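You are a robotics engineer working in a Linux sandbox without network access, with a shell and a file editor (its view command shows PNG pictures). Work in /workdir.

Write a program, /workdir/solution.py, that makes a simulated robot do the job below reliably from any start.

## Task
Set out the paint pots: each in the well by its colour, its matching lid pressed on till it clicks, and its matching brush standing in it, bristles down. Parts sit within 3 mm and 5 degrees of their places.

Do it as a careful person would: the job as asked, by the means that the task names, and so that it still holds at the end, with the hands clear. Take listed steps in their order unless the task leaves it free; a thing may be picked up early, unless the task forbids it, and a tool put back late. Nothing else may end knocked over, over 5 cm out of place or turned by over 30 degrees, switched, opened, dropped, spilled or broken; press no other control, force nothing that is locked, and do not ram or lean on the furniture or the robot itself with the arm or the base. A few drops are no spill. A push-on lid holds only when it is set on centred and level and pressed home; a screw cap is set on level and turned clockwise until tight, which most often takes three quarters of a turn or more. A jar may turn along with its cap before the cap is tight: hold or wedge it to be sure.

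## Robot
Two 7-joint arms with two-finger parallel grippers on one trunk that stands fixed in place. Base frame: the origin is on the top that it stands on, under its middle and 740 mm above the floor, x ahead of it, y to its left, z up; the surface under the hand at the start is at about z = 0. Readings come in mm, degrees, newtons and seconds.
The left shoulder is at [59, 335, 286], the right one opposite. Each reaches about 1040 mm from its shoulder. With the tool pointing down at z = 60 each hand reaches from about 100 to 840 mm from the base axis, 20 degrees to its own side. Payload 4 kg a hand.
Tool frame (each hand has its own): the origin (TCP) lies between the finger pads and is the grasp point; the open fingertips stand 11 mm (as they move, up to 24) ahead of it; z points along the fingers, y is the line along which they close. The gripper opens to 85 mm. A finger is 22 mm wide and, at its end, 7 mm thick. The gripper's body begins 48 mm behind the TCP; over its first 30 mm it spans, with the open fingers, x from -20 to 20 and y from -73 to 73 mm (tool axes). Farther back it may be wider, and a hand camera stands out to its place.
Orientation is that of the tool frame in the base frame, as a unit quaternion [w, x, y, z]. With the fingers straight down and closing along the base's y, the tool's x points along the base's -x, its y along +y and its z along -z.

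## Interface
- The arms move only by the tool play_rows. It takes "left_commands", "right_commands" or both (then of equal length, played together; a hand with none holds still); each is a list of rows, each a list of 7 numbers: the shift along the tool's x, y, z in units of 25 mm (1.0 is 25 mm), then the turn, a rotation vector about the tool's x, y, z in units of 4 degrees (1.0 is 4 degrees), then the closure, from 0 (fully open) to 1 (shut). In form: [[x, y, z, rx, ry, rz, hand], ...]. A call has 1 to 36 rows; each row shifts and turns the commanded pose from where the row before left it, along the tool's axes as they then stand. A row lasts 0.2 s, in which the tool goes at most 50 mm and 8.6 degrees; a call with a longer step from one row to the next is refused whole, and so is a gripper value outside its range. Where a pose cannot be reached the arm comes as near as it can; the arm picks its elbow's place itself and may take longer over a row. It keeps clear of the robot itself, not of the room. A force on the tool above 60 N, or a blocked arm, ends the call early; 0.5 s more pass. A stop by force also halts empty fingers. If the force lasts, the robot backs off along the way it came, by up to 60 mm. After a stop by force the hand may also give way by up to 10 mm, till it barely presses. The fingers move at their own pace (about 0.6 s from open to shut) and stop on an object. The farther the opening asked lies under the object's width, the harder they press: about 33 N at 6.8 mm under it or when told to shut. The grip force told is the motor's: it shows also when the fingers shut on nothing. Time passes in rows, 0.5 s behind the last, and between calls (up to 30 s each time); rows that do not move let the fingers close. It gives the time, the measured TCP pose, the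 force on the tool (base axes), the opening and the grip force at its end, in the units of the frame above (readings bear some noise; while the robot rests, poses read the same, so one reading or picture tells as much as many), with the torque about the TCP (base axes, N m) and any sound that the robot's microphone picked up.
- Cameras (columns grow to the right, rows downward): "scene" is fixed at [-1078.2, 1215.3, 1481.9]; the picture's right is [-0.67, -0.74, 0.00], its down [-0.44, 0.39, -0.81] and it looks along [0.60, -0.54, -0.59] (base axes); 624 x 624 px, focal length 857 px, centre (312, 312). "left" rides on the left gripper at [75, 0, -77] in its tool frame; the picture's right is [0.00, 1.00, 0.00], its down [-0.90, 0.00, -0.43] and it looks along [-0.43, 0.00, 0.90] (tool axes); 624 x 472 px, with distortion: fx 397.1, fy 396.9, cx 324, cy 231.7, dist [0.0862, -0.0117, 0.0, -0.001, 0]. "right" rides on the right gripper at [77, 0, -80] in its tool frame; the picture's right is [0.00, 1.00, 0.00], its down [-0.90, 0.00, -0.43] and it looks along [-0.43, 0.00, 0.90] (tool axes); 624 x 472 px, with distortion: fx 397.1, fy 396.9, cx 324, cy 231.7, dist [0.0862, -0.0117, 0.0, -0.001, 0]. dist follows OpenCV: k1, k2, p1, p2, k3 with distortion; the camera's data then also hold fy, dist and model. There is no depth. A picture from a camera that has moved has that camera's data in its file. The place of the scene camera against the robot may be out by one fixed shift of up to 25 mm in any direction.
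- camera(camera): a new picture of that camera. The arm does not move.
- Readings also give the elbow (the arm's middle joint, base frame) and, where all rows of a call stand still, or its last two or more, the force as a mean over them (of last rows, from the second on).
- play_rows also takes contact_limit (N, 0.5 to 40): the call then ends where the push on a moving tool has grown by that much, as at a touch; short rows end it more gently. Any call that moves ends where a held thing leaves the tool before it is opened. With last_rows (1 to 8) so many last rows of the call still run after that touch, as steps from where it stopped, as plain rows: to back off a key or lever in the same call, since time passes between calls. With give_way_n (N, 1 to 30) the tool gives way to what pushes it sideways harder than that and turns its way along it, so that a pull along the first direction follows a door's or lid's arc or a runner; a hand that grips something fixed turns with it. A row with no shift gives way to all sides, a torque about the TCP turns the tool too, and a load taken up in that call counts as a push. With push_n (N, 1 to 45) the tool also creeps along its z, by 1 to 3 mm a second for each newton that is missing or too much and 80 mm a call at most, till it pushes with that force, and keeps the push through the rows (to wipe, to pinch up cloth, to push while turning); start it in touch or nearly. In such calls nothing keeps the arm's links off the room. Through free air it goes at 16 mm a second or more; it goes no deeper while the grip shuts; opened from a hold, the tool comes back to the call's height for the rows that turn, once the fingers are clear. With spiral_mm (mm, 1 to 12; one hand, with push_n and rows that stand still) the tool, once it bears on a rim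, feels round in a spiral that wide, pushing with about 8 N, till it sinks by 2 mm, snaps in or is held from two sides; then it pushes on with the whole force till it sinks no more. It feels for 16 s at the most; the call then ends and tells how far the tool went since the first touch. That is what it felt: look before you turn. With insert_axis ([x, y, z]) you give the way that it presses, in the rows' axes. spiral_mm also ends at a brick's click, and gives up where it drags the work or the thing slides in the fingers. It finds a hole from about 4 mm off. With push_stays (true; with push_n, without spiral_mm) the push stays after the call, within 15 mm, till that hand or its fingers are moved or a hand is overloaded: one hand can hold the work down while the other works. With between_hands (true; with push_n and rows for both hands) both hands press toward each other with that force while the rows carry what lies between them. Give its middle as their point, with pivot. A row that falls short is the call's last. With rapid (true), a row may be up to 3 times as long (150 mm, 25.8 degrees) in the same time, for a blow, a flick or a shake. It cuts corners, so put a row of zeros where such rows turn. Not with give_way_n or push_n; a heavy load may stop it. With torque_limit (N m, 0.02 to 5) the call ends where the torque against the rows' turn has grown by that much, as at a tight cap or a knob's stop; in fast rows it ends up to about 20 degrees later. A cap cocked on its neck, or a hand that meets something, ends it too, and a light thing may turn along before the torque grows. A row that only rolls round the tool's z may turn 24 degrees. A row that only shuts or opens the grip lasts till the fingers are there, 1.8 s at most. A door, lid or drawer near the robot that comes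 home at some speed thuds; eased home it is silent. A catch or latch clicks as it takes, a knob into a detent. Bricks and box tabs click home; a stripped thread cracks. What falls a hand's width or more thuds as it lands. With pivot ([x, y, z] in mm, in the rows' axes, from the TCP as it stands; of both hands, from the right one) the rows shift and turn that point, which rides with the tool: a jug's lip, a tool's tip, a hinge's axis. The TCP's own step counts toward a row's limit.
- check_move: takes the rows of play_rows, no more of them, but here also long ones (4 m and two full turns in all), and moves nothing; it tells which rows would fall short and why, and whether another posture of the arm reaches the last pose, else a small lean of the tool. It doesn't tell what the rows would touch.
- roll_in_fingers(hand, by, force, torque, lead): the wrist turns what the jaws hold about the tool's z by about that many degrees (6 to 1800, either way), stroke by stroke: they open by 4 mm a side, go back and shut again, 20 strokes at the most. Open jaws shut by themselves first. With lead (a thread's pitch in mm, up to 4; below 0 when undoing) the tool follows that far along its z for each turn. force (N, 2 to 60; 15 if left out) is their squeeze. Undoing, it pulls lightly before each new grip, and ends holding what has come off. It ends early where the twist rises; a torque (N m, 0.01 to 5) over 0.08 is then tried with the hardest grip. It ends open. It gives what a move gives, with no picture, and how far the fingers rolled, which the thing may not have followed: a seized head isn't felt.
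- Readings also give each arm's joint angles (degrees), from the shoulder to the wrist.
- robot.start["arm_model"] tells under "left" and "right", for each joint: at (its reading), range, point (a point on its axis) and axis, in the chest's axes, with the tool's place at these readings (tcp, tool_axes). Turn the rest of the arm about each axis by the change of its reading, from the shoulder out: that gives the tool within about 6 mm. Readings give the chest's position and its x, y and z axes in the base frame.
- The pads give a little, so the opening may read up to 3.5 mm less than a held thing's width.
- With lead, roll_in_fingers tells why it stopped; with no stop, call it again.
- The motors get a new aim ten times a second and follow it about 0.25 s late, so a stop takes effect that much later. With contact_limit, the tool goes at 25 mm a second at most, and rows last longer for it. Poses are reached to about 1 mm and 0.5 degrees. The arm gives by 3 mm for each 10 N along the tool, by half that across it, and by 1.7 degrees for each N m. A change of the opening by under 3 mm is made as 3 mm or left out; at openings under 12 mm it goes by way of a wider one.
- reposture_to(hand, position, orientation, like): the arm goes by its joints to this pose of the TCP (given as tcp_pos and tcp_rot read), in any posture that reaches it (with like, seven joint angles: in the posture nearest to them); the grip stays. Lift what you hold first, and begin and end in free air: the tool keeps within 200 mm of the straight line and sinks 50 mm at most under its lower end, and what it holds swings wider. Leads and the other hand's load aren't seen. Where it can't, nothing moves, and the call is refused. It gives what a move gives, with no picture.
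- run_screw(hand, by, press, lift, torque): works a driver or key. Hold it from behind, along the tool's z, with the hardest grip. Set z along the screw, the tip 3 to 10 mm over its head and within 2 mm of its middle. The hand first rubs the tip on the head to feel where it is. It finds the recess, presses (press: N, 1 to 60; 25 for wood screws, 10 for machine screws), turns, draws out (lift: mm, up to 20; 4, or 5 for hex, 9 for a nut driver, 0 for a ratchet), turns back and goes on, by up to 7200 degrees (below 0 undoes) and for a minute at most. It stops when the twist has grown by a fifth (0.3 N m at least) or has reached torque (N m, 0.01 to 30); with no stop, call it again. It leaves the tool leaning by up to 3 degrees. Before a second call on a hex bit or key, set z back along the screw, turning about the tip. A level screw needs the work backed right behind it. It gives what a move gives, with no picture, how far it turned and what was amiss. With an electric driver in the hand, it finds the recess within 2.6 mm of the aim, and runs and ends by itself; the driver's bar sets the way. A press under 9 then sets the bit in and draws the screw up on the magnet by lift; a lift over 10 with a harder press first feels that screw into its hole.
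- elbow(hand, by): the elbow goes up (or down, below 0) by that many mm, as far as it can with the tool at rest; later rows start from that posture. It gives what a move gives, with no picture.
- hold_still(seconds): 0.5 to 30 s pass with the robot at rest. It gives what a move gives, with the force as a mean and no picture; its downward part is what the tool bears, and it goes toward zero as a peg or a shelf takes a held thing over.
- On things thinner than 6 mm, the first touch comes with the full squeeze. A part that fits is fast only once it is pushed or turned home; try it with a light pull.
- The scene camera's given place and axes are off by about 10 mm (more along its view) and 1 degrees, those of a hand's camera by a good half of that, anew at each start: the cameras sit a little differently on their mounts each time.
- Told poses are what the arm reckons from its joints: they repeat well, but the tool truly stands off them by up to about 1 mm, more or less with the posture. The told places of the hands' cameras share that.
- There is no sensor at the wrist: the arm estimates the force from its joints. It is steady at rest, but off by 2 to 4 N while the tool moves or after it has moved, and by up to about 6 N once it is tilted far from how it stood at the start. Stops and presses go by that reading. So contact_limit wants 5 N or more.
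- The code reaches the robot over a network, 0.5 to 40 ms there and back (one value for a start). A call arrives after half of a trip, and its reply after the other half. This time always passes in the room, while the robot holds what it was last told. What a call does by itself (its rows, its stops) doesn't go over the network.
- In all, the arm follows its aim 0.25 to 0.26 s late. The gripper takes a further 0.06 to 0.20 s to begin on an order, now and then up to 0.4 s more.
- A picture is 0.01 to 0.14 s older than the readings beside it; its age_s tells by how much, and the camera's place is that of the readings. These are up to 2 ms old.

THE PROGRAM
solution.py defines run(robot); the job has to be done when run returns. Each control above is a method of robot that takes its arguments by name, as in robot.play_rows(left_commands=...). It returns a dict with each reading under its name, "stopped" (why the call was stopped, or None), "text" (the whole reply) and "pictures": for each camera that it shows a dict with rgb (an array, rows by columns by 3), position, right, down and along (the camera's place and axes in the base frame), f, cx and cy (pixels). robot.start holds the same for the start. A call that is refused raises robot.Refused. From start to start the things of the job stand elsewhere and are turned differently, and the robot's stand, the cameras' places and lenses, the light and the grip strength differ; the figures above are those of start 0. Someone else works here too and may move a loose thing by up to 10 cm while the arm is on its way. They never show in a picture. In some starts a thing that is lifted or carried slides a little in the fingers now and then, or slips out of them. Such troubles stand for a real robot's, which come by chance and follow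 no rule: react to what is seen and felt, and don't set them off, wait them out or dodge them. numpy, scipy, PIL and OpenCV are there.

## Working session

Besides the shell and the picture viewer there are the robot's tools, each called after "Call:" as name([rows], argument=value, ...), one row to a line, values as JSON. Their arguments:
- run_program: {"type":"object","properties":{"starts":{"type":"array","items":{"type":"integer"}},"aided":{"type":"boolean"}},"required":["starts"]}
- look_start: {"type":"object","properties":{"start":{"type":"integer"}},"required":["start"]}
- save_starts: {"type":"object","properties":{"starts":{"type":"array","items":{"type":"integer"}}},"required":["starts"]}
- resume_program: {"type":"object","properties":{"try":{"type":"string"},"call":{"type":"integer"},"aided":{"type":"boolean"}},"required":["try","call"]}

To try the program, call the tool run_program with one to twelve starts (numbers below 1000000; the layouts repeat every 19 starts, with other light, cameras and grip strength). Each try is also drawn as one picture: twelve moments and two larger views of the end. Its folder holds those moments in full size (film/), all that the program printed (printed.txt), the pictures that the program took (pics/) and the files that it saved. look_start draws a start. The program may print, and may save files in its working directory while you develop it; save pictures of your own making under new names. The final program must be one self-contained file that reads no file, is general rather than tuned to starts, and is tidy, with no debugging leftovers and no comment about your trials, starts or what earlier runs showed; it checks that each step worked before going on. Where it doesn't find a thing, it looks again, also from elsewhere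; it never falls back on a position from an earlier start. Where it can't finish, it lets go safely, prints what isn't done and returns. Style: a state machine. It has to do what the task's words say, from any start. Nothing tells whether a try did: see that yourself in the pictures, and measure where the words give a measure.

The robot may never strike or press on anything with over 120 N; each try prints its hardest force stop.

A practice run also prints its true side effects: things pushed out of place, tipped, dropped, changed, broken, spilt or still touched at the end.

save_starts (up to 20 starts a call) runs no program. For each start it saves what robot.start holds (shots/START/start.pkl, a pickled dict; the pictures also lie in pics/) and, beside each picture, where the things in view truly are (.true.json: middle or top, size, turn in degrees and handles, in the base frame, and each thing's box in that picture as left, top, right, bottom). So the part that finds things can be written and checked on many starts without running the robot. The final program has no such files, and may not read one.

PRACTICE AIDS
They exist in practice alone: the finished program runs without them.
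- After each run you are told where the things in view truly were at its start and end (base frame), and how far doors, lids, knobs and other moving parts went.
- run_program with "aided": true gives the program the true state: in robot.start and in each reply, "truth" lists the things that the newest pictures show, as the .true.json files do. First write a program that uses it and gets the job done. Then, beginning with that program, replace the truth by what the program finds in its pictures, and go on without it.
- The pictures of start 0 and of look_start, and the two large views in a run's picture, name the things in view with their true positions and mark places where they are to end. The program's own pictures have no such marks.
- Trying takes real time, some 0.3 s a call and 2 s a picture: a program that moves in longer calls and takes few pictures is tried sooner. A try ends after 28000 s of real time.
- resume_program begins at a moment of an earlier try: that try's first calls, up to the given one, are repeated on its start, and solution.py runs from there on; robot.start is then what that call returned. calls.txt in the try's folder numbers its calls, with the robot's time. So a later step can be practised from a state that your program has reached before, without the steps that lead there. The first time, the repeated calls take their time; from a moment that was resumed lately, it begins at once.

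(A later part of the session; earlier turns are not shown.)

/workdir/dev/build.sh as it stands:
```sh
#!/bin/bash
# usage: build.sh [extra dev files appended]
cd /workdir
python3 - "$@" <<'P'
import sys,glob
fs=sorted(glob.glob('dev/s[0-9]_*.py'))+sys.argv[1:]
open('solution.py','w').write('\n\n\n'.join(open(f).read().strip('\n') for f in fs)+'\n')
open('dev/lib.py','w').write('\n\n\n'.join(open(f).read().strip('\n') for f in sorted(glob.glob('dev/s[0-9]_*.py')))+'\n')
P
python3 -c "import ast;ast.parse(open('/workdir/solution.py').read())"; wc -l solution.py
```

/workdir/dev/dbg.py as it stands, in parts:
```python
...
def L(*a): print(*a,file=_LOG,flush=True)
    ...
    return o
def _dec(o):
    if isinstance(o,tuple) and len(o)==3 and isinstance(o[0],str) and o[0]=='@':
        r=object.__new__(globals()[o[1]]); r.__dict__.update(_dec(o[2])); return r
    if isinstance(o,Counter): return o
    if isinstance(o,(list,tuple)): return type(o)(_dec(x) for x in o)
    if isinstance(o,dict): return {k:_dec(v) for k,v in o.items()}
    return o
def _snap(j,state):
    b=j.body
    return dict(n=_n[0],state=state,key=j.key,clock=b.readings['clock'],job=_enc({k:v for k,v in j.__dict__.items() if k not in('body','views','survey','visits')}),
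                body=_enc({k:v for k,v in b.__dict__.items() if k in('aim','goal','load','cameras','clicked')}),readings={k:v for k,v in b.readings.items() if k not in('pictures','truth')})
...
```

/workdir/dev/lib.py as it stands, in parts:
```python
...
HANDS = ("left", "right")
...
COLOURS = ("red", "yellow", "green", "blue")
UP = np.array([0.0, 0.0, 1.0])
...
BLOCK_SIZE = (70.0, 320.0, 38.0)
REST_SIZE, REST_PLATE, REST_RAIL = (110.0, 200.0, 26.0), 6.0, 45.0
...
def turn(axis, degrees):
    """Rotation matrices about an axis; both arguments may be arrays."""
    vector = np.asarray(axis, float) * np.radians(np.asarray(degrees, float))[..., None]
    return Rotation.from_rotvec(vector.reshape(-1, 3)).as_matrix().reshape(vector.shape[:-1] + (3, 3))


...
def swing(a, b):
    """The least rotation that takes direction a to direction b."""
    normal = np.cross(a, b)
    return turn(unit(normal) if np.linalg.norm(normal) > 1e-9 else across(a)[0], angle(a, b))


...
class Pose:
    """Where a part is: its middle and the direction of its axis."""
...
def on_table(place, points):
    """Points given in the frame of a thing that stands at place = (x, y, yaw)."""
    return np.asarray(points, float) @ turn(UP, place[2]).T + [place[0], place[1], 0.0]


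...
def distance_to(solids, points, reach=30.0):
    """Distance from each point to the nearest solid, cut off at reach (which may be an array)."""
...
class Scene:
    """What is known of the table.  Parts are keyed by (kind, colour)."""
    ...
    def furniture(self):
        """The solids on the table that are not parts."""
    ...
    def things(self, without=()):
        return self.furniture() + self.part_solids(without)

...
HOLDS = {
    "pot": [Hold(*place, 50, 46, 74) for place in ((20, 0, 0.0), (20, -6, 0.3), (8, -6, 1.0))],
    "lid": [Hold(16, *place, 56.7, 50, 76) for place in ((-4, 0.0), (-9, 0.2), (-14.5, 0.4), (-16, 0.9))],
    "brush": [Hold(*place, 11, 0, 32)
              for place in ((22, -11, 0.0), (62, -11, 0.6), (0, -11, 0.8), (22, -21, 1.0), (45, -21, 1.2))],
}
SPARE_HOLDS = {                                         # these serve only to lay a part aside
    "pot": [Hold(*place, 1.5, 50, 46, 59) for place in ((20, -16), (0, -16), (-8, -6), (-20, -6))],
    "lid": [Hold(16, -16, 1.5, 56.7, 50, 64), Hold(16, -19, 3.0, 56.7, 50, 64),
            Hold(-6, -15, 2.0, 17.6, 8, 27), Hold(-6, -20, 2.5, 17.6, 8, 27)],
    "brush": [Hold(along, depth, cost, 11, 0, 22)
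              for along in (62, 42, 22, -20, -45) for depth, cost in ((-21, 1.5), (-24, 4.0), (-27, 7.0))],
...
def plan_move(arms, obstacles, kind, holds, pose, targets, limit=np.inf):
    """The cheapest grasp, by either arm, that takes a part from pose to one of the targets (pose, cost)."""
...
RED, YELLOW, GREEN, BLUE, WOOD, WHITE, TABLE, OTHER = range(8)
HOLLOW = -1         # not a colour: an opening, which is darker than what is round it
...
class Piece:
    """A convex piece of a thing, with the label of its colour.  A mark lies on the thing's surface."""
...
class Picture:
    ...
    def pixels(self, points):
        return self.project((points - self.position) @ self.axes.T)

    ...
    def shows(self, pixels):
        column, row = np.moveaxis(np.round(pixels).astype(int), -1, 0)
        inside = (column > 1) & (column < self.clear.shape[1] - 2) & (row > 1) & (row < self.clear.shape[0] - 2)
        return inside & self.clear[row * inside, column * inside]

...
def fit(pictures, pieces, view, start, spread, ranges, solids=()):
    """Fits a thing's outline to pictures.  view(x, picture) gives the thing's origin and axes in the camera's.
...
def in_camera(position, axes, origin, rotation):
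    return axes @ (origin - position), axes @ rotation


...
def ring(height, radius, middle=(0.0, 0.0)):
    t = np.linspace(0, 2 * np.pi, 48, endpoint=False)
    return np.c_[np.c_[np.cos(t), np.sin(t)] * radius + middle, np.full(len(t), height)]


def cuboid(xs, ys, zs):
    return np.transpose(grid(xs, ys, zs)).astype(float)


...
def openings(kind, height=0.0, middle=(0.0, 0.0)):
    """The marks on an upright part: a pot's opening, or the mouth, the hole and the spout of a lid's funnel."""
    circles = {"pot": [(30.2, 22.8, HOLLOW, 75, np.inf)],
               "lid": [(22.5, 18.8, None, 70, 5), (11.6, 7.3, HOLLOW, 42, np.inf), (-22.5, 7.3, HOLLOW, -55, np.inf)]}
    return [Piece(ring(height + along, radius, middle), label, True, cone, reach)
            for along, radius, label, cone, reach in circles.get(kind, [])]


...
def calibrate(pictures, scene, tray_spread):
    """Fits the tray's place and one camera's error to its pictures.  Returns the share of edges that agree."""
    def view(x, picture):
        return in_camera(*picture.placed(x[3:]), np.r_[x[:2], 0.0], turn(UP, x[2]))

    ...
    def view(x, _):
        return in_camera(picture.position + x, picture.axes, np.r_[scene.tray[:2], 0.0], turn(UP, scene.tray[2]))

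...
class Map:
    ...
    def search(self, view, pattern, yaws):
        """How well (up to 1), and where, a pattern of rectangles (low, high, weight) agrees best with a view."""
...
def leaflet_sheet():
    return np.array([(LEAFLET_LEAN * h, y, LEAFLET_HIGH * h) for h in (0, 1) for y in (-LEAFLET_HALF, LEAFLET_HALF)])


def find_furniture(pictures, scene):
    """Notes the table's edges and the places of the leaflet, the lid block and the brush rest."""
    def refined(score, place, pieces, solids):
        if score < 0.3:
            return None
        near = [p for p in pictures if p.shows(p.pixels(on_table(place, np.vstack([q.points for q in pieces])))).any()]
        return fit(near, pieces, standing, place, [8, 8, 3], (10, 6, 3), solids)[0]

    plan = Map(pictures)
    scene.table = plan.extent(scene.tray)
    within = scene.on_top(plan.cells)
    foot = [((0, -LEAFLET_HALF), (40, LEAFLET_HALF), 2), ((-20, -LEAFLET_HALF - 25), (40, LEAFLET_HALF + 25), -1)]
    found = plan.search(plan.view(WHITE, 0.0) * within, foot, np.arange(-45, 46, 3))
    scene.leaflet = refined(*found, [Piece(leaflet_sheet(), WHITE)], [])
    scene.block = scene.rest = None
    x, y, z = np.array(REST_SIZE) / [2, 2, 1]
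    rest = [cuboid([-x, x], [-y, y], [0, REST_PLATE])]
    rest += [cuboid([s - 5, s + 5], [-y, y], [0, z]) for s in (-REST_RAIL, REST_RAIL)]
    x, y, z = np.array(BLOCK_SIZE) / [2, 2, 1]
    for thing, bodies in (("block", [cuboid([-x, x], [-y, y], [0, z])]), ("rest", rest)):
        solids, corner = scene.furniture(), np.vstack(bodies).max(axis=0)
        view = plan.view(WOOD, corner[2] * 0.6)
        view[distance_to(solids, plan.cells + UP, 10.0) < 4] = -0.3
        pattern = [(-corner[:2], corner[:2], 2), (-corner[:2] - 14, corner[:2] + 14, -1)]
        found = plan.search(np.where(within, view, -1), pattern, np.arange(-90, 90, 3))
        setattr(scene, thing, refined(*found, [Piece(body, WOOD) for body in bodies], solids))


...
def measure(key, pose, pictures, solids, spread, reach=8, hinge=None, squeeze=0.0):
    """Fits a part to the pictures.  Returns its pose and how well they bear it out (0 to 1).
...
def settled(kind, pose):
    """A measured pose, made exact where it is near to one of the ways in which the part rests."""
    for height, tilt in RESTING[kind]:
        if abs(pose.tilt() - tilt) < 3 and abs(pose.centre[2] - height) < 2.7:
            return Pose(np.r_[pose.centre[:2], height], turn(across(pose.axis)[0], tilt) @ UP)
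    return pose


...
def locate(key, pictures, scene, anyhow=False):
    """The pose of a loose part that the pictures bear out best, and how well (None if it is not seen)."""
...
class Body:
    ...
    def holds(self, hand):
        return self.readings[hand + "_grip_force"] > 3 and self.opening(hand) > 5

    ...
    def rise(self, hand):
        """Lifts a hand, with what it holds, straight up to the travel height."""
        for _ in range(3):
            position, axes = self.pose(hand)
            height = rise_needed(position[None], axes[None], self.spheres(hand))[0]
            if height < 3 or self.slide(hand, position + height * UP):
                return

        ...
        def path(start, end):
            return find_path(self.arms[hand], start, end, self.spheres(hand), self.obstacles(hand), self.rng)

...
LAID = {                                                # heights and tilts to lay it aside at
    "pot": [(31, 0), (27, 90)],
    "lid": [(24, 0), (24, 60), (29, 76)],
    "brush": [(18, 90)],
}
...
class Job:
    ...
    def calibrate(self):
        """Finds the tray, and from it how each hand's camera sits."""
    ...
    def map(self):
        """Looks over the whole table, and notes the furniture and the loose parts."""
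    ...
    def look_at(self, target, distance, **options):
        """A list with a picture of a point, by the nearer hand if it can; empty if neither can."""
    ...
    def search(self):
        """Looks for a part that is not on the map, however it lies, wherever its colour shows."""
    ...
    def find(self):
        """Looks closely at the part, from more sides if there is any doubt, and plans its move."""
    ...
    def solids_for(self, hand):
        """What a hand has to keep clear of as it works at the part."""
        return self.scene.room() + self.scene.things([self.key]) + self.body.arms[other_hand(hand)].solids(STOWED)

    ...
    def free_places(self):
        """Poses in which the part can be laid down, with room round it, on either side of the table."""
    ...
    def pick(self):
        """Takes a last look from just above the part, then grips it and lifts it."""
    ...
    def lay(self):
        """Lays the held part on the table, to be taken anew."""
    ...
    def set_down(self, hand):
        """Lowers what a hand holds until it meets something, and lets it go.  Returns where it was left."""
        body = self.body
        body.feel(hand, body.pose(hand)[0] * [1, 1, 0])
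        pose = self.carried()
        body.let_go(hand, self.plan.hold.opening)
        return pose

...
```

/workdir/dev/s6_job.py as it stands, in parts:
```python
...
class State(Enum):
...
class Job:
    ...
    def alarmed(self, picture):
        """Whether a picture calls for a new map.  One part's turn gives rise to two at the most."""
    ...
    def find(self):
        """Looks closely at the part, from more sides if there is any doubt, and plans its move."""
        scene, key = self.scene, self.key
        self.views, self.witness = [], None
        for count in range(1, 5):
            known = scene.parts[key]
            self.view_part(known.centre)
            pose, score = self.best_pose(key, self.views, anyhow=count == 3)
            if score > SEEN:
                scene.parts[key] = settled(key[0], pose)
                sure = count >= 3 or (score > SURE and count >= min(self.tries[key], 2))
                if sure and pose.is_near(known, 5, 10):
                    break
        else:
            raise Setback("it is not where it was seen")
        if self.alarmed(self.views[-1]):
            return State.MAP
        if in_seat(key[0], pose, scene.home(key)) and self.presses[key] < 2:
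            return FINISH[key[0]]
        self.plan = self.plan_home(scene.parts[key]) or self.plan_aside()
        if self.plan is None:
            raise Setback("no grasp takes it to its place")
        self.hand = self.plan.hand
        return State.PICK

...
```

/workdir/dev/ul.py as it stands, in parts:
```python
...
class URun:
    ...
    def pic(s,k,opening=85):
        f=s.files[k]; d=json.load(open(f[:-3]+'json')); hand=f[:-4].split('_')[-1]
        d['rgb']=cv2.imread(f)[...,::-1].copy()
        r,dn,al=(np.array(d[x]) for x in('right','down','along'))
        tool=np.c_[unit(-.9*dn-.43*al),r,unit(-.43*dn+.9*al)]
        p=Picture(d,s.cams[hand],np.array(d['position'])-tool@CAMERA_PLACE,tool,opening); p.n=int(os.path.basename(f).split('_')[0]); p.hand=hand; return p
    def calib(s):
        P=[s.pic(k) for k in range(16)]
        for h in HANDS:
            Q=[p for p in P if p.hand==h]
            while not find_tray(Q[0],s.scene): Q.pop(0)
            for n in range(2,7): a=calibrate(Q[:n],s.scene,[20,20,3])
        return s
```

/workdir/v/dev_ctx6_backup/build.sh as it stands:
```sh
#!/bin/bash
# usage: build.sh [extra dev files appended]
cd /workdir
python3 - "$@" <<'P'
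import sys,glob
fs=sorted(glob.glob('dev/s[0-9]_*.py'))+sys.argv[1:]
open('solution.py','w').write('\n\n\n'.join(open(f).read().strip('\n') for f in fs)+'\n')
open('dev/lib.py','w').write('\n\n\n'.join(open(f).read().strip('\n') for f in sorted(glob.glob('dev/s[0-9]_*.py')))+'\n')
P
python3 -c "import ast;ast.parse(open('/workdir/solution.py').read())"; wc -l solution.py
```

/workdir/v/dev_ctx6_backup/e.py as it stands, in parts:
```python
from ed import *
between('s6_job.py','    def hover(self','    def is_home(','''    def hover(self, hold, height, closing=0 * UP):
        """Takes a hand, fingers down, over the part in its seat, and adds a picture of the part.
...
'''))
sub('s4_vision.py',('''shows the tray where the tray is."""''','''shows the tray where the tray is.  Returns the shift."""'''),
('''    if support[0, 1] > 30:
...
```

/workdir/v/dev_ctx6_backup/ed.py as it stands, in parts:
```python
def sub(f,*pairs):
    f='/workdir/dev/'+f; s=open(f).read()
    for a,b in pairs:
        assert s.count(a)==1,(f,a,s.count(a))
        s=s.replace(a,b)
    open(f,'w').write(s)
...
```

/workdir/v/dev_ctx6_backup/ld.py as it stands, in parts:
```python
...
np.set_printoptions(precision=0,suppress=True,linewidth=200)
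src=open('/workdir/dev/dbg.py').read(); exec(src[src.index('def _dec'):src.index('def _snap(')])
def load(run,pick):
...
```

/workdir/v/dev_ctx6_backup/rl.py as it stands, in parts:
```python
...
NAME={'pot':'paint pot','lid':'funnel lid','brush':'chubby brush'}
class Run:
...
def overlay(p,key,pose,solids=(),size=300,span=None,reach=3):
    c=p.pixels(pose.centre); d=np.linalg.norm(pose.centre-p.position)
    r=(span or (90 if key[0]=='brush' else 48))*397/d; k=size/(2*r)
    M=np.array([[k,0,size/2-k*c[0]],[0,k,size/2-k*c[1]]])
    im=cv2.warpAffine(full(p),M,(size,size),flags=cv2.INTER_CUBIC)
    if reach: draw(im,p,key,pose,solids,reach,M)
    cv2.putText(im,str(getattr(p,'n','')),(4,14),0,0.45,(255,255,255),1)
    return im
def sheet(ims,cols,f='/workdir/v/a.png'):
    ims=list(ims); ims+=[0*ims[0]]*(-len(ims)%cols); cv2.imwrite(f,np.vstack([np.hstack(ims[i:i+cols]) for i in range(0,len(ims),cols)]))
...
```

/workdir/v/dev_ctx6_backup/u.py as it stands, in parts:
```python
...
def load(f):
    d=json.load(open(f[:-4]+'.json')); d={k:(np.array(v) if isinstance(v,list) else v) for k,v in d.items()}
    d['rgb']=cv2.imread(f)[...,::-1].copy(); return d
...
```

```bash
cd /workdir/dev; cat > t44.py <<'P'
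from ul import *
R=URun('027_start1018').calib()
idx={int(os.path.basename(f).split('_')[0]):k for k,f in enumerate(R.files)}
S=R.scene
sv=[R.pic(idx[n]) for n in sorted(idx) if 389<=n<=432]
find_furniture(sv,S)
key=('lid','yellow'); ims=[]
pose,score=locate(key,[R.pic(idx[n]) for n in (435,439,442,445)],S); print(pose,score)
for n,op in ((435,85),(439,85),(442,85),(445,85),(647,27),(695,85),(698,85),(701,85)):
    p=R.pic(idx[n],op); f,s=measure(key,pose,[p],S.things(),[4,4,2,3,3]); print(n,f,round(s,2))
    ims.append(overlay(p,key,f,S.things(),size=330,span=38,reach=2))
sheet(ims,4)
P
python3 t44.py; cat > t45.py <<'P'
from rl import *
import re
for d in sorted(glob.glob('/workdir/runs/0[12]*')):
    if not os.path.exists(d+'/dbg.pkl') or int(os.path.basename(d)[:3])<19: continue
    D=pickle.load(open(d+'/dbg.pkl','rb')); T={}
    for s in D['shots'][:30]:
        for k in ('brush rest','lid block'):
            if k in s['truth']: T.setdefault(k,s['truth'][k])
    sn=pickle.load(open(d+'/snaps.pkl','rb'))
    s=[s for s in sn if s['state']=='choose']
    if not s or len(T)<2 or sn[0]['n']>0: continue
    sc=s[0]['job']['scene'][2]; tr=sc['tray']; off=tr[:2]-(np.round((tr[:2]-[10,20])/50)*50+[10,20])
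    o=[]
    for k,e in (('brush rest',sc['rest']),('lid block',sc['block'])):
        if e is None: o.append(None); continue
        o.append(np.r_[((np.r_[e[:2]-T[k]['centre'][:2],0])@turn(UP,e[2]))[:2],(e[2]-T[k]['yaw'])%180-90])
    print(os.path.basename(d),int(d.split('start')[1])%19,off,*o)
P
python3 t45.py
```

```text
Pose(centre=array([ 510.6, -416.4,   22.2]), axis=array([ 0., -0., -1.])) 0.6225
435 Pose(centre=array([ 510.5, -416.2,   23. ]), axis=array([ 0.,  0., -1.])) 0.85
439 Pose(centre=array([ 509.8, -416.1,   20.3]), axis=array([ 0.,  0., -1.])) 0.51
442 Pose(centre=array([ 511.3, -415.8,   19.9]), axis=array([ 0., -0., -1.])) 0.65
445 Pose(centre=array([ 511.3, -416.5,   21.2]), axis=array([-0., -0., -1.])) 0.89
647 Pose(centre=array([ 508.1, -417.5,   23. ]), axis=array([-0., -0., -1.])) 0.79
695 Pose(centre=array([ 510.7, -417. ,   21.3]), axis=array([ 0.,  0., -1.])) 0.81
698 Pose(centre=array([ 510. , -416.6,   20.7]), axis=array([ 0., -0., -1.])) 0.5
701 Pose(centre=array([ 511.2, -415.9,   20.7]), axis=array([-0., -0., -1.])) 0.84
019_start230 2 [-0.1 -0.3] [-0.5 -0.4 -0.6] [-0.1 -0.8  0.4]
019_start231 3 [-0.5  0.4] [-0.9  0.9  0.2] [-0.9  0.2 -0.1]
019_start234 6 [ 0.4 -0.4] [-0.2  0.1 -0.5] [ 0.9 -0.4 -0.4]
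019_start236 8 [-0.4  0.3] [-0.5 -0.7  0.1] [-0.6  0.5  0.1]
019_start237 9 [-0.5 -0.8] [-1.5 -1.7 -0.3] [ 0.1 -1.3 -0.5]
019_start239 11 [-0.2  1. ] [-1.8  1.4 -0.5] [-0.7  0.5 -1. ]
020_start240 12 [-0.2 -0.4] [ 0.5 -0.7  0.1] [-0.7 -0.3 -0. ]
020_start242 14 [0.2 0.7] [-0.1 -0.7  0. ] [ 0.1  0.6 -0.5]
020_start243 15 [-0.3  0.1] [-2.1 -1.  -0.7] [-0.4 -0.5 -0.6]
020_start244 16 [0.4 0.4] [0.6 1.1 0.6] [-0.4  0.8 -0.2]
020_start245 17 [-0.1 -0.5] [-0.2 -0.8  0.7] [0.3 0.8 0.4]
020_start246 18 [-0.5  0.6] [-0.4 -0.   0.5] [-0.5  1.1  0.3]
020_start255 8 [ 0.6 -0.5] [-0.2 -0.6 -0.2] [ 0.8 -0.2 -0.1]
021_start301 16 [ 0.2 -0.4] [-0.  -1.3 -0.1] [-0.1 -0.2 -0.7]
021_start302 17 [ 0.3 -0.1] [-1.   1.   0.1] [ 0.7 -0.2 -0.4]
021_start303 18 [0.9 0.3] [ 2.6 -0.8  0.5] [1.4 0.7 0.4]
021_start304 0 [-0.7  0.3] [-2.  -0.7  0.1] [-1.7 -0.3 -0.3]
021_start305 1 [-0.6  0.5] [-3.  -0.9 -0.7] [-0.9 -0.3 -0.4]
021_start306 2 [-0.3  0.6] [-0.4  0.3 -0.4] [-0.9  0.4  0.5]
025_start311 7 [ 1.4 -0.3] [ 3.9 -0.   0.4] [ 2.2 -1.  -0.2]
025_start312 8 [0.  0.2] [-0.9 -0.9 -0.2] [-0.1 -0.1 -0.2]
025_start313 9 [-0.3 -0.4] [ 0.9 -1.4  0.3] [ 0.2 -0.2  0.1]
025_start314 10 [-0.1  0.2] [ 0.2 -0.   0.5] [ 0.9  0.8 -0.1]
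025_start315 11 [0.  0.1] [-3.8  1.2 -0.3] [-0.9 -0.3 -0.9]
025_start316 12 [-0.2 -0.5] [ 0.6 -0.7 -0.2] [-0.8 -0.8 -0.3]
028_start1011 4 [-1.6  0.4] [-6.2 -1.6 -0.5] [-1.8  0.2 -0.9]
028_start1018 11 [0.2 0.3] [ 0.1  0.8 -0. ] [ 0.6 -0.1 -0.5]
```

View /workdir/v/a.png

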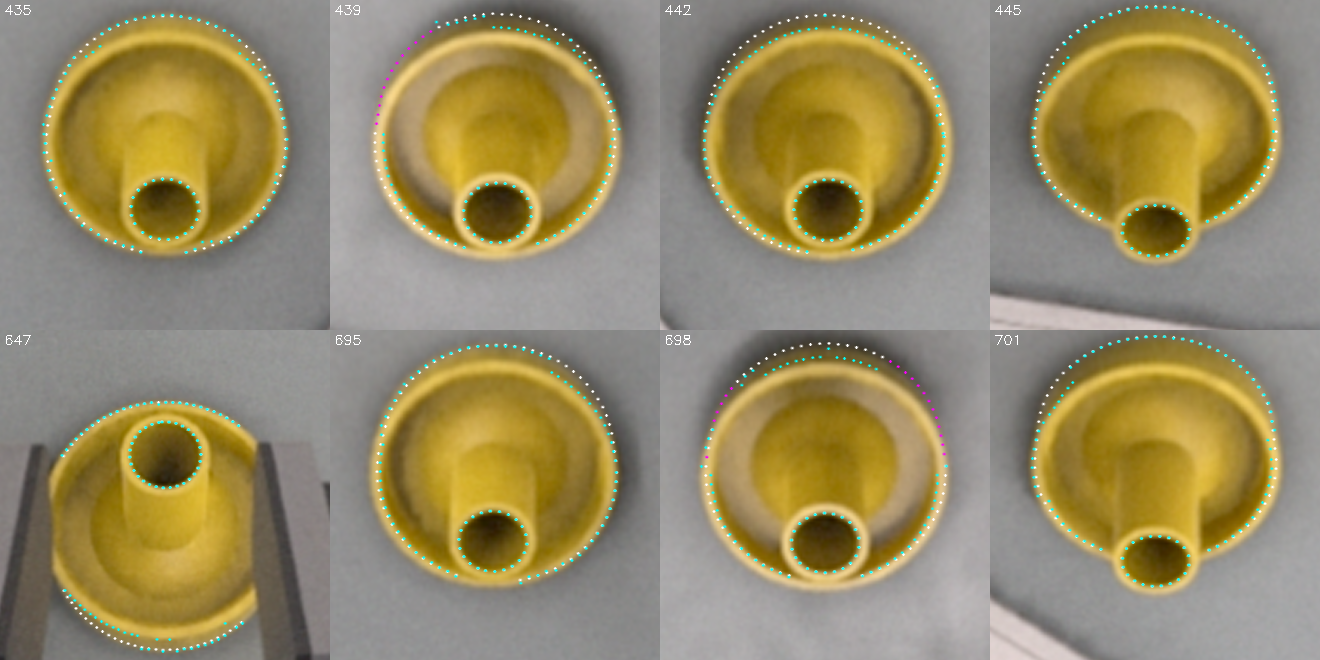

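```bash
cd /workdir/dev; python3 - <<'P'
from ed import sub
sub('s4_vision.py',
('''    """The marks on an upright part: a pot's opening, or the mouth, the hole and the spout of a lid's funnel."""
    circles = {"pot": [(30.2, 22.8, HOLLOW, 75, np.inf)],
               "lid": [(22.5, 18.8, None, 70, 5), (11.6, 7.3, HOLLOW, 42, np.inf), (-22.5, 7.3, HOLLOW, -55, np.inf)]}
''','''    """The marks on an upright part: a pot's opening; a lid's mouth and hole, and from below its spout and rim."""
    circles = {"pot": [(30.2, 22.8, HOLLOW, 75, np.inf)],
               "lid": [(22.5, 18.8, None, 70, 5), (11.6, 7.3, HOLLOW, 42, np.inf),
                       (-22.5, 7.3, HOLLOW, -55, np.inf), (9.3, 25.6, HOLLOW, -55, 5), (9.3, 28.2, None, -55, 5)]}
'''),
('''def find_furniture(pictures, scene):
    """Notes the table's edges and the places of the leaflet, the lid block and the brush rest."""
    def refined(score, place, pieces, solids):
        if score < 0.3:
            return None
        near = [p for p in pictures if p.shows(p.pixels(on_table(place, np.vstack([q.points for q in pieces])))).any()]
        return fit(near, pieces, standing, place, [8, 8, 3], (10, 6, 3), solids)[0]

''','''def racks():
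    """The pieces of the lid block and of the brush rest."""
    x, y, z = np.array(BLOCK_SIZE) / [2, 2, 1]
    block = [cuboid([-x, x], [-y, y], [0, z])]
    x, y, z = np.array(REST_SIZE) / [2, 2, 1]
    rest = [cuboid([-x, x], [-y, y], [0, REST_PLATE])]
    rest += [cuboid([s - 5, s + 5], [-y, y], [0, z]) for s in (-REST_RAIL, REST_RAIL)]
    return {"block": [Piece(body, WOOD) for body in block], "rest": [Piece(body, WOOD) for body in rest]}


def refined(place, pieces, pictures, solids):
    """The place of a piece of furniture, fitted to the pictures that show it, and how well they bear it out."""
    near = [p for p in pictures if p.shows(p.pixels(on_table(place, np.vstack([q.points for q in pieces])))).any()]
    place, support = fit(near, pieces, standing, place, [8, 8, 3], (10, 6, 3), solids)
    return place, support[:, 1].sum() / (support[:, 0].sum() + 50)


def refit_racks(pictures, point, scene):
    """Corrects, from close pictures, the place of the lid block or the brush rest if it is at a point."""
    for thing, pieces in racks().items():
        place = getattr(scene, thing)
        if place is not None and distance_to(replace(Scene(), **{thing: place}).furniture(), point, 60.0) < 60:
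            better, score = refined(place, pieces, pictures, replace(scene, **{thing: None}).things())
            setattr(scene, thing, better if score > 0.4 else place)


def find_furniture(pictures, scene):
    """Notes the table's edges and the places of the leaflet, the lid block and the brush rest."""
'''),
('''    found = plan.search(plan.view(WHITE, 0.0) * within, foot, np.arange(-45, 46, 3))
    scene.leaflet = refined(*found, [Piece(leaflet_sheet(), WHITE)], [])
    scene.block = scene.rest = None
    x, y, z = np.array(REST_SIZE) / [2, 2, 1]
    rest = [cuboid([-x, x], [-y, y], [0, REST_PLATE])]
    rest += [cuboid([s - 5, s + 5], [-y, y], [0, z]) for s in (-REST_RAIL, REST_RAIL)]
    x, y, z = np.array(BLOCK_SIZE) / [2, 2, 1]
    for thing, bodies in (("block", [cuboid([-x, x], [-y, y], [0, z])]), ("rest", rest)):
        solids, corner = scene.furniture(), np.vstack(bodies).max(axis=0)
''','''    score, place = plan.search(plan.view(WHITE, 0.0) * within, foot, np.arange(-45, 46, 3))
    scene.leaflet = refined(place, [Piece(leaflet_sheet(), WHITE)], pictures, [])[0] if score > 0.3 else None
    scene.block = scene.rest = None
    for thing, pieces in racks().items():
        solids, corner = scene.furniture(), np.vstack([piece.points for piece in pieces]).max(axis=0)
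'''),
('''        found = plan.search(np.where(within, view, -1), pattern, np.arange(-90, 90, 3))
        setattr(scene, thing, refined(*found, [Piece(body, WOOD) for body in bodies], solids))
''','''        score, place = plan.search(np.where(within, view, -1), pattern, np.arange(-90, 90, 3))
        setattr(scene, thing, refined(place, pieces, pictures, solids)[0] if score > 0.3 else None)
'''))
P
./build.sh dev/dbg.py; python3 t44.py | cut -c1-120; cat ld.py; cat > t46.py <<'P'
from rl import *
import lib
exec(open('/workdir/dev/dbg.py').read().split('def _dec(o):')[1].split('def _snap')[0].join(['def _dec(o):','']))
from collections import Counter
E={'rest':[],'block':[]}
for d in sorted(glob.glob('/workdir/runs/0[12]*')):
    b=os.path.basename(d)
    if not os.path.exists(d+'/snaps.pkl') or b[:3] not in('019','021','025','028'): continue
    r=Run(b); sn=pickle.load(open(d+'/snaps.pkl','rb')); o=[]
    for a,s in zip(sn,sn[1:]):
        if a['state']!='find' or s['state']!='pick': continue
        S=_dec(s['job']['scene']); key=s['key']; ns=[n for n in r.shots if a['n']<n<=s['n']]
        P=[r.pic(n) for n in ns]
        for thing,nm in (('rest','brush rest'),('block','lid block')):
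            T=[sh['truth'][nm] for n,sh in r.shots.items() if n<=s['n'] and nm in sh['truth']][-1]
            pl=getattr(S,thing)
            if distance_to(replace(Scene(), **{thing: pl}).furniture(), S.parts[key].centre, 60.0)>=60: continue
            e,sc=refined(pl,racks()[thing],P,replace(S,**{thing:None}).things())
            # clearance error at the part: relative to the part's own measured error
            t=P[-1].truth.get(key[1]+' '+NAME[key[0]])
            if not t: continue
            def rel(place,c): return ((np.r_[c[:2]-place[:2],0])@turn(UP,place[2]))[:2]
            tp=np.r_[T['centre'][:2],pl[2]+(T['yaw']+90-pl[2]+90)%180-90]
            tr=rel(tp,np.array(t['centre']))
            e0,e1=rel(pl,S.parts[key].centre)-tr,rel(e,S.parts[key].centre)-tr
            E[thing].append(np.r_[e0,e1,sc])
            if max(np.abs(np.r_[e0,e1]))>3 or sc<.45: o.append(f'{thing} {key[1][0]}{key[0]} {e0}->{e1} {sc:.2f};')
    print(b,*o,flush=True)
for k,v in E.items(): v=np.array(v); print(k,len(v),np.sqrt((v**2).mean(0)),np.abs(v).max(0),v[:,4].min())
P
python3 t46.py
```

```text
2091 solution.py
Pose(centre=array([ 510. , -416.5,   25. ]), axis=array([ 0., -0., -1.])) 0.82875
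435 Pose(centre=array([ 509.6, -414.9,   26.4]), axis=array([ 0., -0., -1.])) 0.92
439 Pose(centre=array([ 512.2, -416.3,   26.9]), axis=array([-0., -0., -1.])) 0.85
442 Pose(centre=array([ 509.4, -417.9,   26.9]), axis=array([ 0.,  0., -1.])) 0.87
445 Pose(centre=array([ 508.3, -417.1,   25.9]), axis=array([ 0.,  0., -1.])) 0.9
647 Pose(centre=array([ 508.3, -416.4,   25.6]), axis=array([-0., -0., -1.])) 0.93
695 Pose(centre=array([ 510.8, -414.7,   26.6]), axis=array([-0., -0., -1.])) 0.92
698 Pose(centre=array([ 511.5, -417.8,   26.8]), axis=array([-0.,  0., -1.])) 0.79
701 Pose(centre=array([ 508.7, -418.1,   25.7]), axis=array([ 0.,  0., -1.])) 0.91
from lib import *
import pickle,glob,time,sys
np.set_printoptions(precision=0,suppress=True,linewidth=200)
src=open('/workdir/dev/dbg.py').read(); exec(src[src.index('def _dec'):src.index('def _snap(')])
def load(run,pick):
    S=pickle.load(open(sorted(glob.glob('/workdir/runs/'+run+'*'))[-1]+'/snaps.pkl','rb')); s=pick(S)
    class R: start={**S[0]['readings'],**s['readings']}
    j=Job(R); j.__dict__.update(_dec(s['job'])); j.body.__dict__.update(_dec(s['body'])); j.body.scene=j.scene; return j,j.bodyTraceback (most recent call last):
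  File "/workdir/dev/t46.py", line 15, in <module>
    T=[sh['truth'][nm] for n,sh in r.shots.items() if n<=s['n'] and nm in sh['truth']][-1]
      ~~~~~~~~~~~~~~~~~~~~~~~~~~~~~~~~~~~~~~~~~~~~~~~~~~~~~~~~~~~~~~~~~~~~~~~~~~~~~~~~^^^^
IndexError: list index out of range
```

```bash
cd /workdir/dev; cat > t47.py <<'P'
from ul import *
import lib
R=URun('027_start1018').calib()
idx={int(os.path.basename(f).split('_')[0]):k for k,f in enumerate(R.files)}
S=R.scene
key=('lid','yellow')
P=[R.pic(idx[n]) for n in (435,439,442,445,695,698,701)]
pose=Pose(np.array([510.3,-416.5,22.5]),-UP)
for al,r0,lab in ((9.3,25.6,HOLLOW),(9.3,28.2,None),(-22.5,7.3,HOLLOW),(-22.5,8.8,None)):
    def view(x,p): return in_camera(p.position,p.axes,pose.centre+np.r_[x[:2],x[2]],swing(UP,-UP)@np.diag([1+x[3]/r0,1+x[3]/r0,1]))
    for Q in (P[:4],P[4:]):
        x,s=fit(Q,[Piece(ring(al,r0),lab,True)],view,np.zeros(4),[3,3,5,3],(3,2,2)); print(al,r0,np.round(x,2).tolist(),s.sum(0))
P
python3 t47.py; sed -i 's/            T=\[sh\[.truth.\]\[nm\] for n,sh in r.shots.items() if n<=s\[.n.\] and nm in sh\[.truth.\]\]\[-1\]/            T=[sh["truth"][nm] for n,sh in r.shots.items() if n<=s["n"] and nm in sh["truth"]]\n            if not T: continue\n            T=T[-1]/' t46.py; python3 t46.py
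```

```text
9.3 25.6 [0.09, 0.17, 0.51, 0.64] [291 272]
9.3 25.6 [-0.04, 0.0, 0.37, 0.66] [216 201]
9.3 28.2 [0.96, -1.03, 0.19, -0.61] [306 265]
9.3 28.2 [1.01, -0.93, -0.15, -0.6] [229 205]
-22.5 7.3 [0.04, 0.11, 0.52, -0.19] [86 86]
-22.5 7.3 [-0.03, -0.02, 0.43, -0.21] [64 64]
-22.5 8.8 [0.04, 0.11, 0.52, -1.7] [86 86]
-22.5 8.8 [-0.02, -0.02, 0.44, -1.71] [64 64]
019_start230
019_start231
019_start234
019_start236
019_start237
019_start239
021_start301
021_start302
021_start303
021_start304
021_start305
021_start306
025_start311 rest rbrush [-3.   0.2]->[ 0.2 -1.1] 0.48;
025_start312 block rpot [-0.3 -0.4]->[-0.1 -0.7] 0.31; rest rbrush [ 1.4 -0.1]->[ 1.1 -0.7] 0.35;
025_start313
025_start314 block glid [ 0.5 -1.1]->[-0.1 -0.9] 0.35;
025_start315
025_start316
028_start1011 rest rbrush [4.  0.2]->[ 0.8 -0.9] 0.60; rest ybrush [3.1 0.1]->[0.8 1.2] 0.66; rest gbrush [3.3 0.5]->[ 1.2 -0.3] 0.68; rest gbrush [3.6 0.8]->[ 0.7 -0.7] 0.73; rest gbrush [3.5 1.5]->[ 1.  -0.2] 0.74;
028_start1018 rest bbrush [0.4 3.6]->[-0.   0.4] 0.68;
rest 39 [1.8 1.1 0.7 0.8 0.7] [4.  3.6 1.3 2.  0.8] 0.35443037974683544
block 36 [1.2 1.  0.9 0.6 0.6] [2.7 2.4 2.  1.3 0.8] 0.30666666666666664
```

```bash
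cd /workdir/dev; python3 - <<'P'
from ed import sub
sub('s4_vision.py',
('''(-22.5, 7.3, HOLLOW, -55, np.inf), (9.3, 25.6, HOLLOW, -55, 5), (9.3, 28.2, None, -55, 5)]}''','''(-22.5, 7.1, HOLLOW, -55, np.inf), (9.3, 26.2, HOLLOW, -55, 5)]}'''),
('better if score > 0.4 else place','better if score > 0.25 else place'))
sub('s6_job.py',
('''        if self.alarmed(self.views[-1]):
            return State.MAP
        if in_seat''','''        if self.alarmed(self.views[-1]):
            return State.MAP
        refit_racks(self.views, pose.centre, scene)
        if in_seat'''))
P
./build.sh dev/dbg.py; python3 t44.py | cut -c1-120; ls ../runs | tr '\n' ' ' | cut -c1-3000; cat x3.py
```

```text
2092 solution.py
Pose(centre=array([ 510.3, -416.3,   23.1]), axis=array([ 0.,  0., -1.])) 0.8264150943396227
435 Pose(centre=array([ 510.4, -416.2,   23.1]), axis=array([ 0.,  0., -1.])) 0.86
439 Pose(centre=array([ 510.4, -416.3,   23.2]), axis=array([-0.,  0., -1.])) 0.73
442 Pose(centre=array([ 510.3, -416.1,   22.8]), axis=array([ 0.,  0., -1.])) 0.79
445 Pose(centre=array([ 510.1, -416.6,   23.5]), axis=array([-0.,  0., -1.])) 0.86
647 Pose(centre=array([ 508.2, -416.9,   24.2]), axis=array([-0., -0., -1.])) 0.88
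695 Pose(centre=array([ 510.4, -416.3,   23.3]), axis=array([ 0.,  0., -1.])) 0.85
698 Pose(centre=array([ 510.2, -416.6,   23.2]), axis=array([-0.,  0., -1.])) 0.7
701 Pose(centre=array([ 510. , -416.8,   23.4]), axis=array([-0.,  0., -1.])) 0.87
002_start1 004_start16 005_start16 006_start11 007_start0 007_start7 008_start1 008_start10 008_start2 008_start3 008_start4 008_start5 008_start6 008_start8 008_start9 009_start16 010_start16 011_start16 011_start3 012_start111 013_start16 014_start102 015_start102 016_start209 016_start210 016_start213 016_start214 016_start219 016_start222 017_start214 018_start214 019_start230 019_start231 019_start234 019_start236 019_start237 019_start239 020_start240 020_start242 020_start243 020_start244 020_start245 020_start246 020_start255 021_start301 021_start302 021_start303 021_start304 021_start305 021_start306 022_start306 023_start306 024_start1001 024_start1002 024_start1003 024_start1004 024_start1005 024_start1006 024_start1007 024_start1008 024_start1009 024_start1010 025_start311 025_start312 025_start313 025_start314 025_start315 025_start316 026_start315 027_start1011 027_start1012 027_start1013 027_start1014 027_start1015 027_start1016 027_start1017 027_start1018 027_start1019 027_start1020 028_start1011 028_start1018 
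# dev only: lays the lying lids upside down on the table first
_todo3={'yellow','green'}
_ph=Job.plan_home
def _ph3(self,pose,limit=np.inf):
    if self.key[0]=='lid' and self.key[1] in _todo3 and limit==np.inf:
        old=LAID['lid']; LAID['lid']=[(30,140),(28,155),(31,128)]
        T=[(p,(180-p.tilt())/20) for p in self.free_places()]; LAID['lid']=old
        plan=plan_move(self.body.arms,{h:self.solids_for(h) for h in HANDS},'lid',HOLDS['lid']+SPARE_HOLDS['lid'],pose,T)
        _todo3.discard(self.key[1]); L('FLIP',plan and plan.target)
        if plan: return replace(plan,aside=True)
    return _ph(self,pose,limit)
Job.plan_home=_ph3
_ch=Job.choose
def _ch3(self):
    if all(('lid',c) in self.scene.done for c in COLOURS): return State.END
    return _ch(self)
Job.choose=_ch3
```

```bash
cd /workdir/dev; cat > x4.py <<'P'
# dev only: lays pots on their sides in known directions and photographs both ends
def _main(job):
    body,scene=job.body,job.scene; rng=np.random.default_rng(int(abs(body.robot.start['right_tcp_pos'][0]*10))); out=[]
    job.calibrate(); job.map()
    def shift(ways):
        old=LAID['pot']; LAID['pot']=ways; T=job.free_places(); LAID['pot']=old
        T=[(T[k],rng.random()*3) for k in rng.permutation(len(T))[:10]]
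        plan=plan_move(body.arms,{h:job.solids_for(h) for h in HANDS},'pot',HOLDS['pot']+SPARE_HOLDS['pot'],scene.parts[job.key],T)
        if not plan: return False
        job.plan=replace(plan,aside=True); job.hand=plan.hand
        if job.pick() is not State.LAY: return False
        job.lay(); return True
    def shoot(pose,specs):
        ns=[]
        for end,slant,dist,dyaw in specs:
            d=-end*pose.axis if abs(pose.axis[2])<.5 else np.array([end,0,0.])
            r=job.look_at(pose.centre,dist,slants=(slant,),yaw=np.degrees(np.arctan2(d[1],d[0]))+dyaw,without=[job.key]); ns+=[p.n for p in r]
            job.views+=r
        out.append(dict(key=job.key,centre=pose.centre,axis=pose.axis,ns=ns)); pickle.dump(out,open('ends.pkl','wb'))
    flip=rng.integers(4)
    for i,c in enumerate(COLOURS):
        job.key=('pot',c); job.alarms[job.key]=9; job.tries[job.key]=1
        try:
            job.find()
            if not shift([(27,90)]): continue
            pose=scene.parts[job.key]; job.views=[]
            shoot(pose,[(e,*s) for e in (1,-1) for s in ((25,270,rng.uniform(-40,40)),(38,270,rng.uniform(-50,50)),(50,250,rng.uniform(-25,25)),(62,190,rng.uniform(-20,20)))])
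            if i==flip:
                f,s=measure(job.key,pose,job.views,scene.things([job.key]),[10]*5,14); scene.parts[job.key]=settled('pot',f); job.views=job.views[-2:]
                if s>.4 and shift([(31,180)]): shoot(scene.parts[job.key],[(1,25,270,0),(1,12,270,70),(1,38,270,-80),(1,20,170,30)])
        except Setback as e:
            L('SETBACK',e)
            for h in HANDS:
                if body.load[h] and body.holds(h): job.set_down(h)
                body.load[h]=None; body.rise(h)
P
./build.sh dev/dbg.py dev/x4.py
```

```text
2129 solution.py
```

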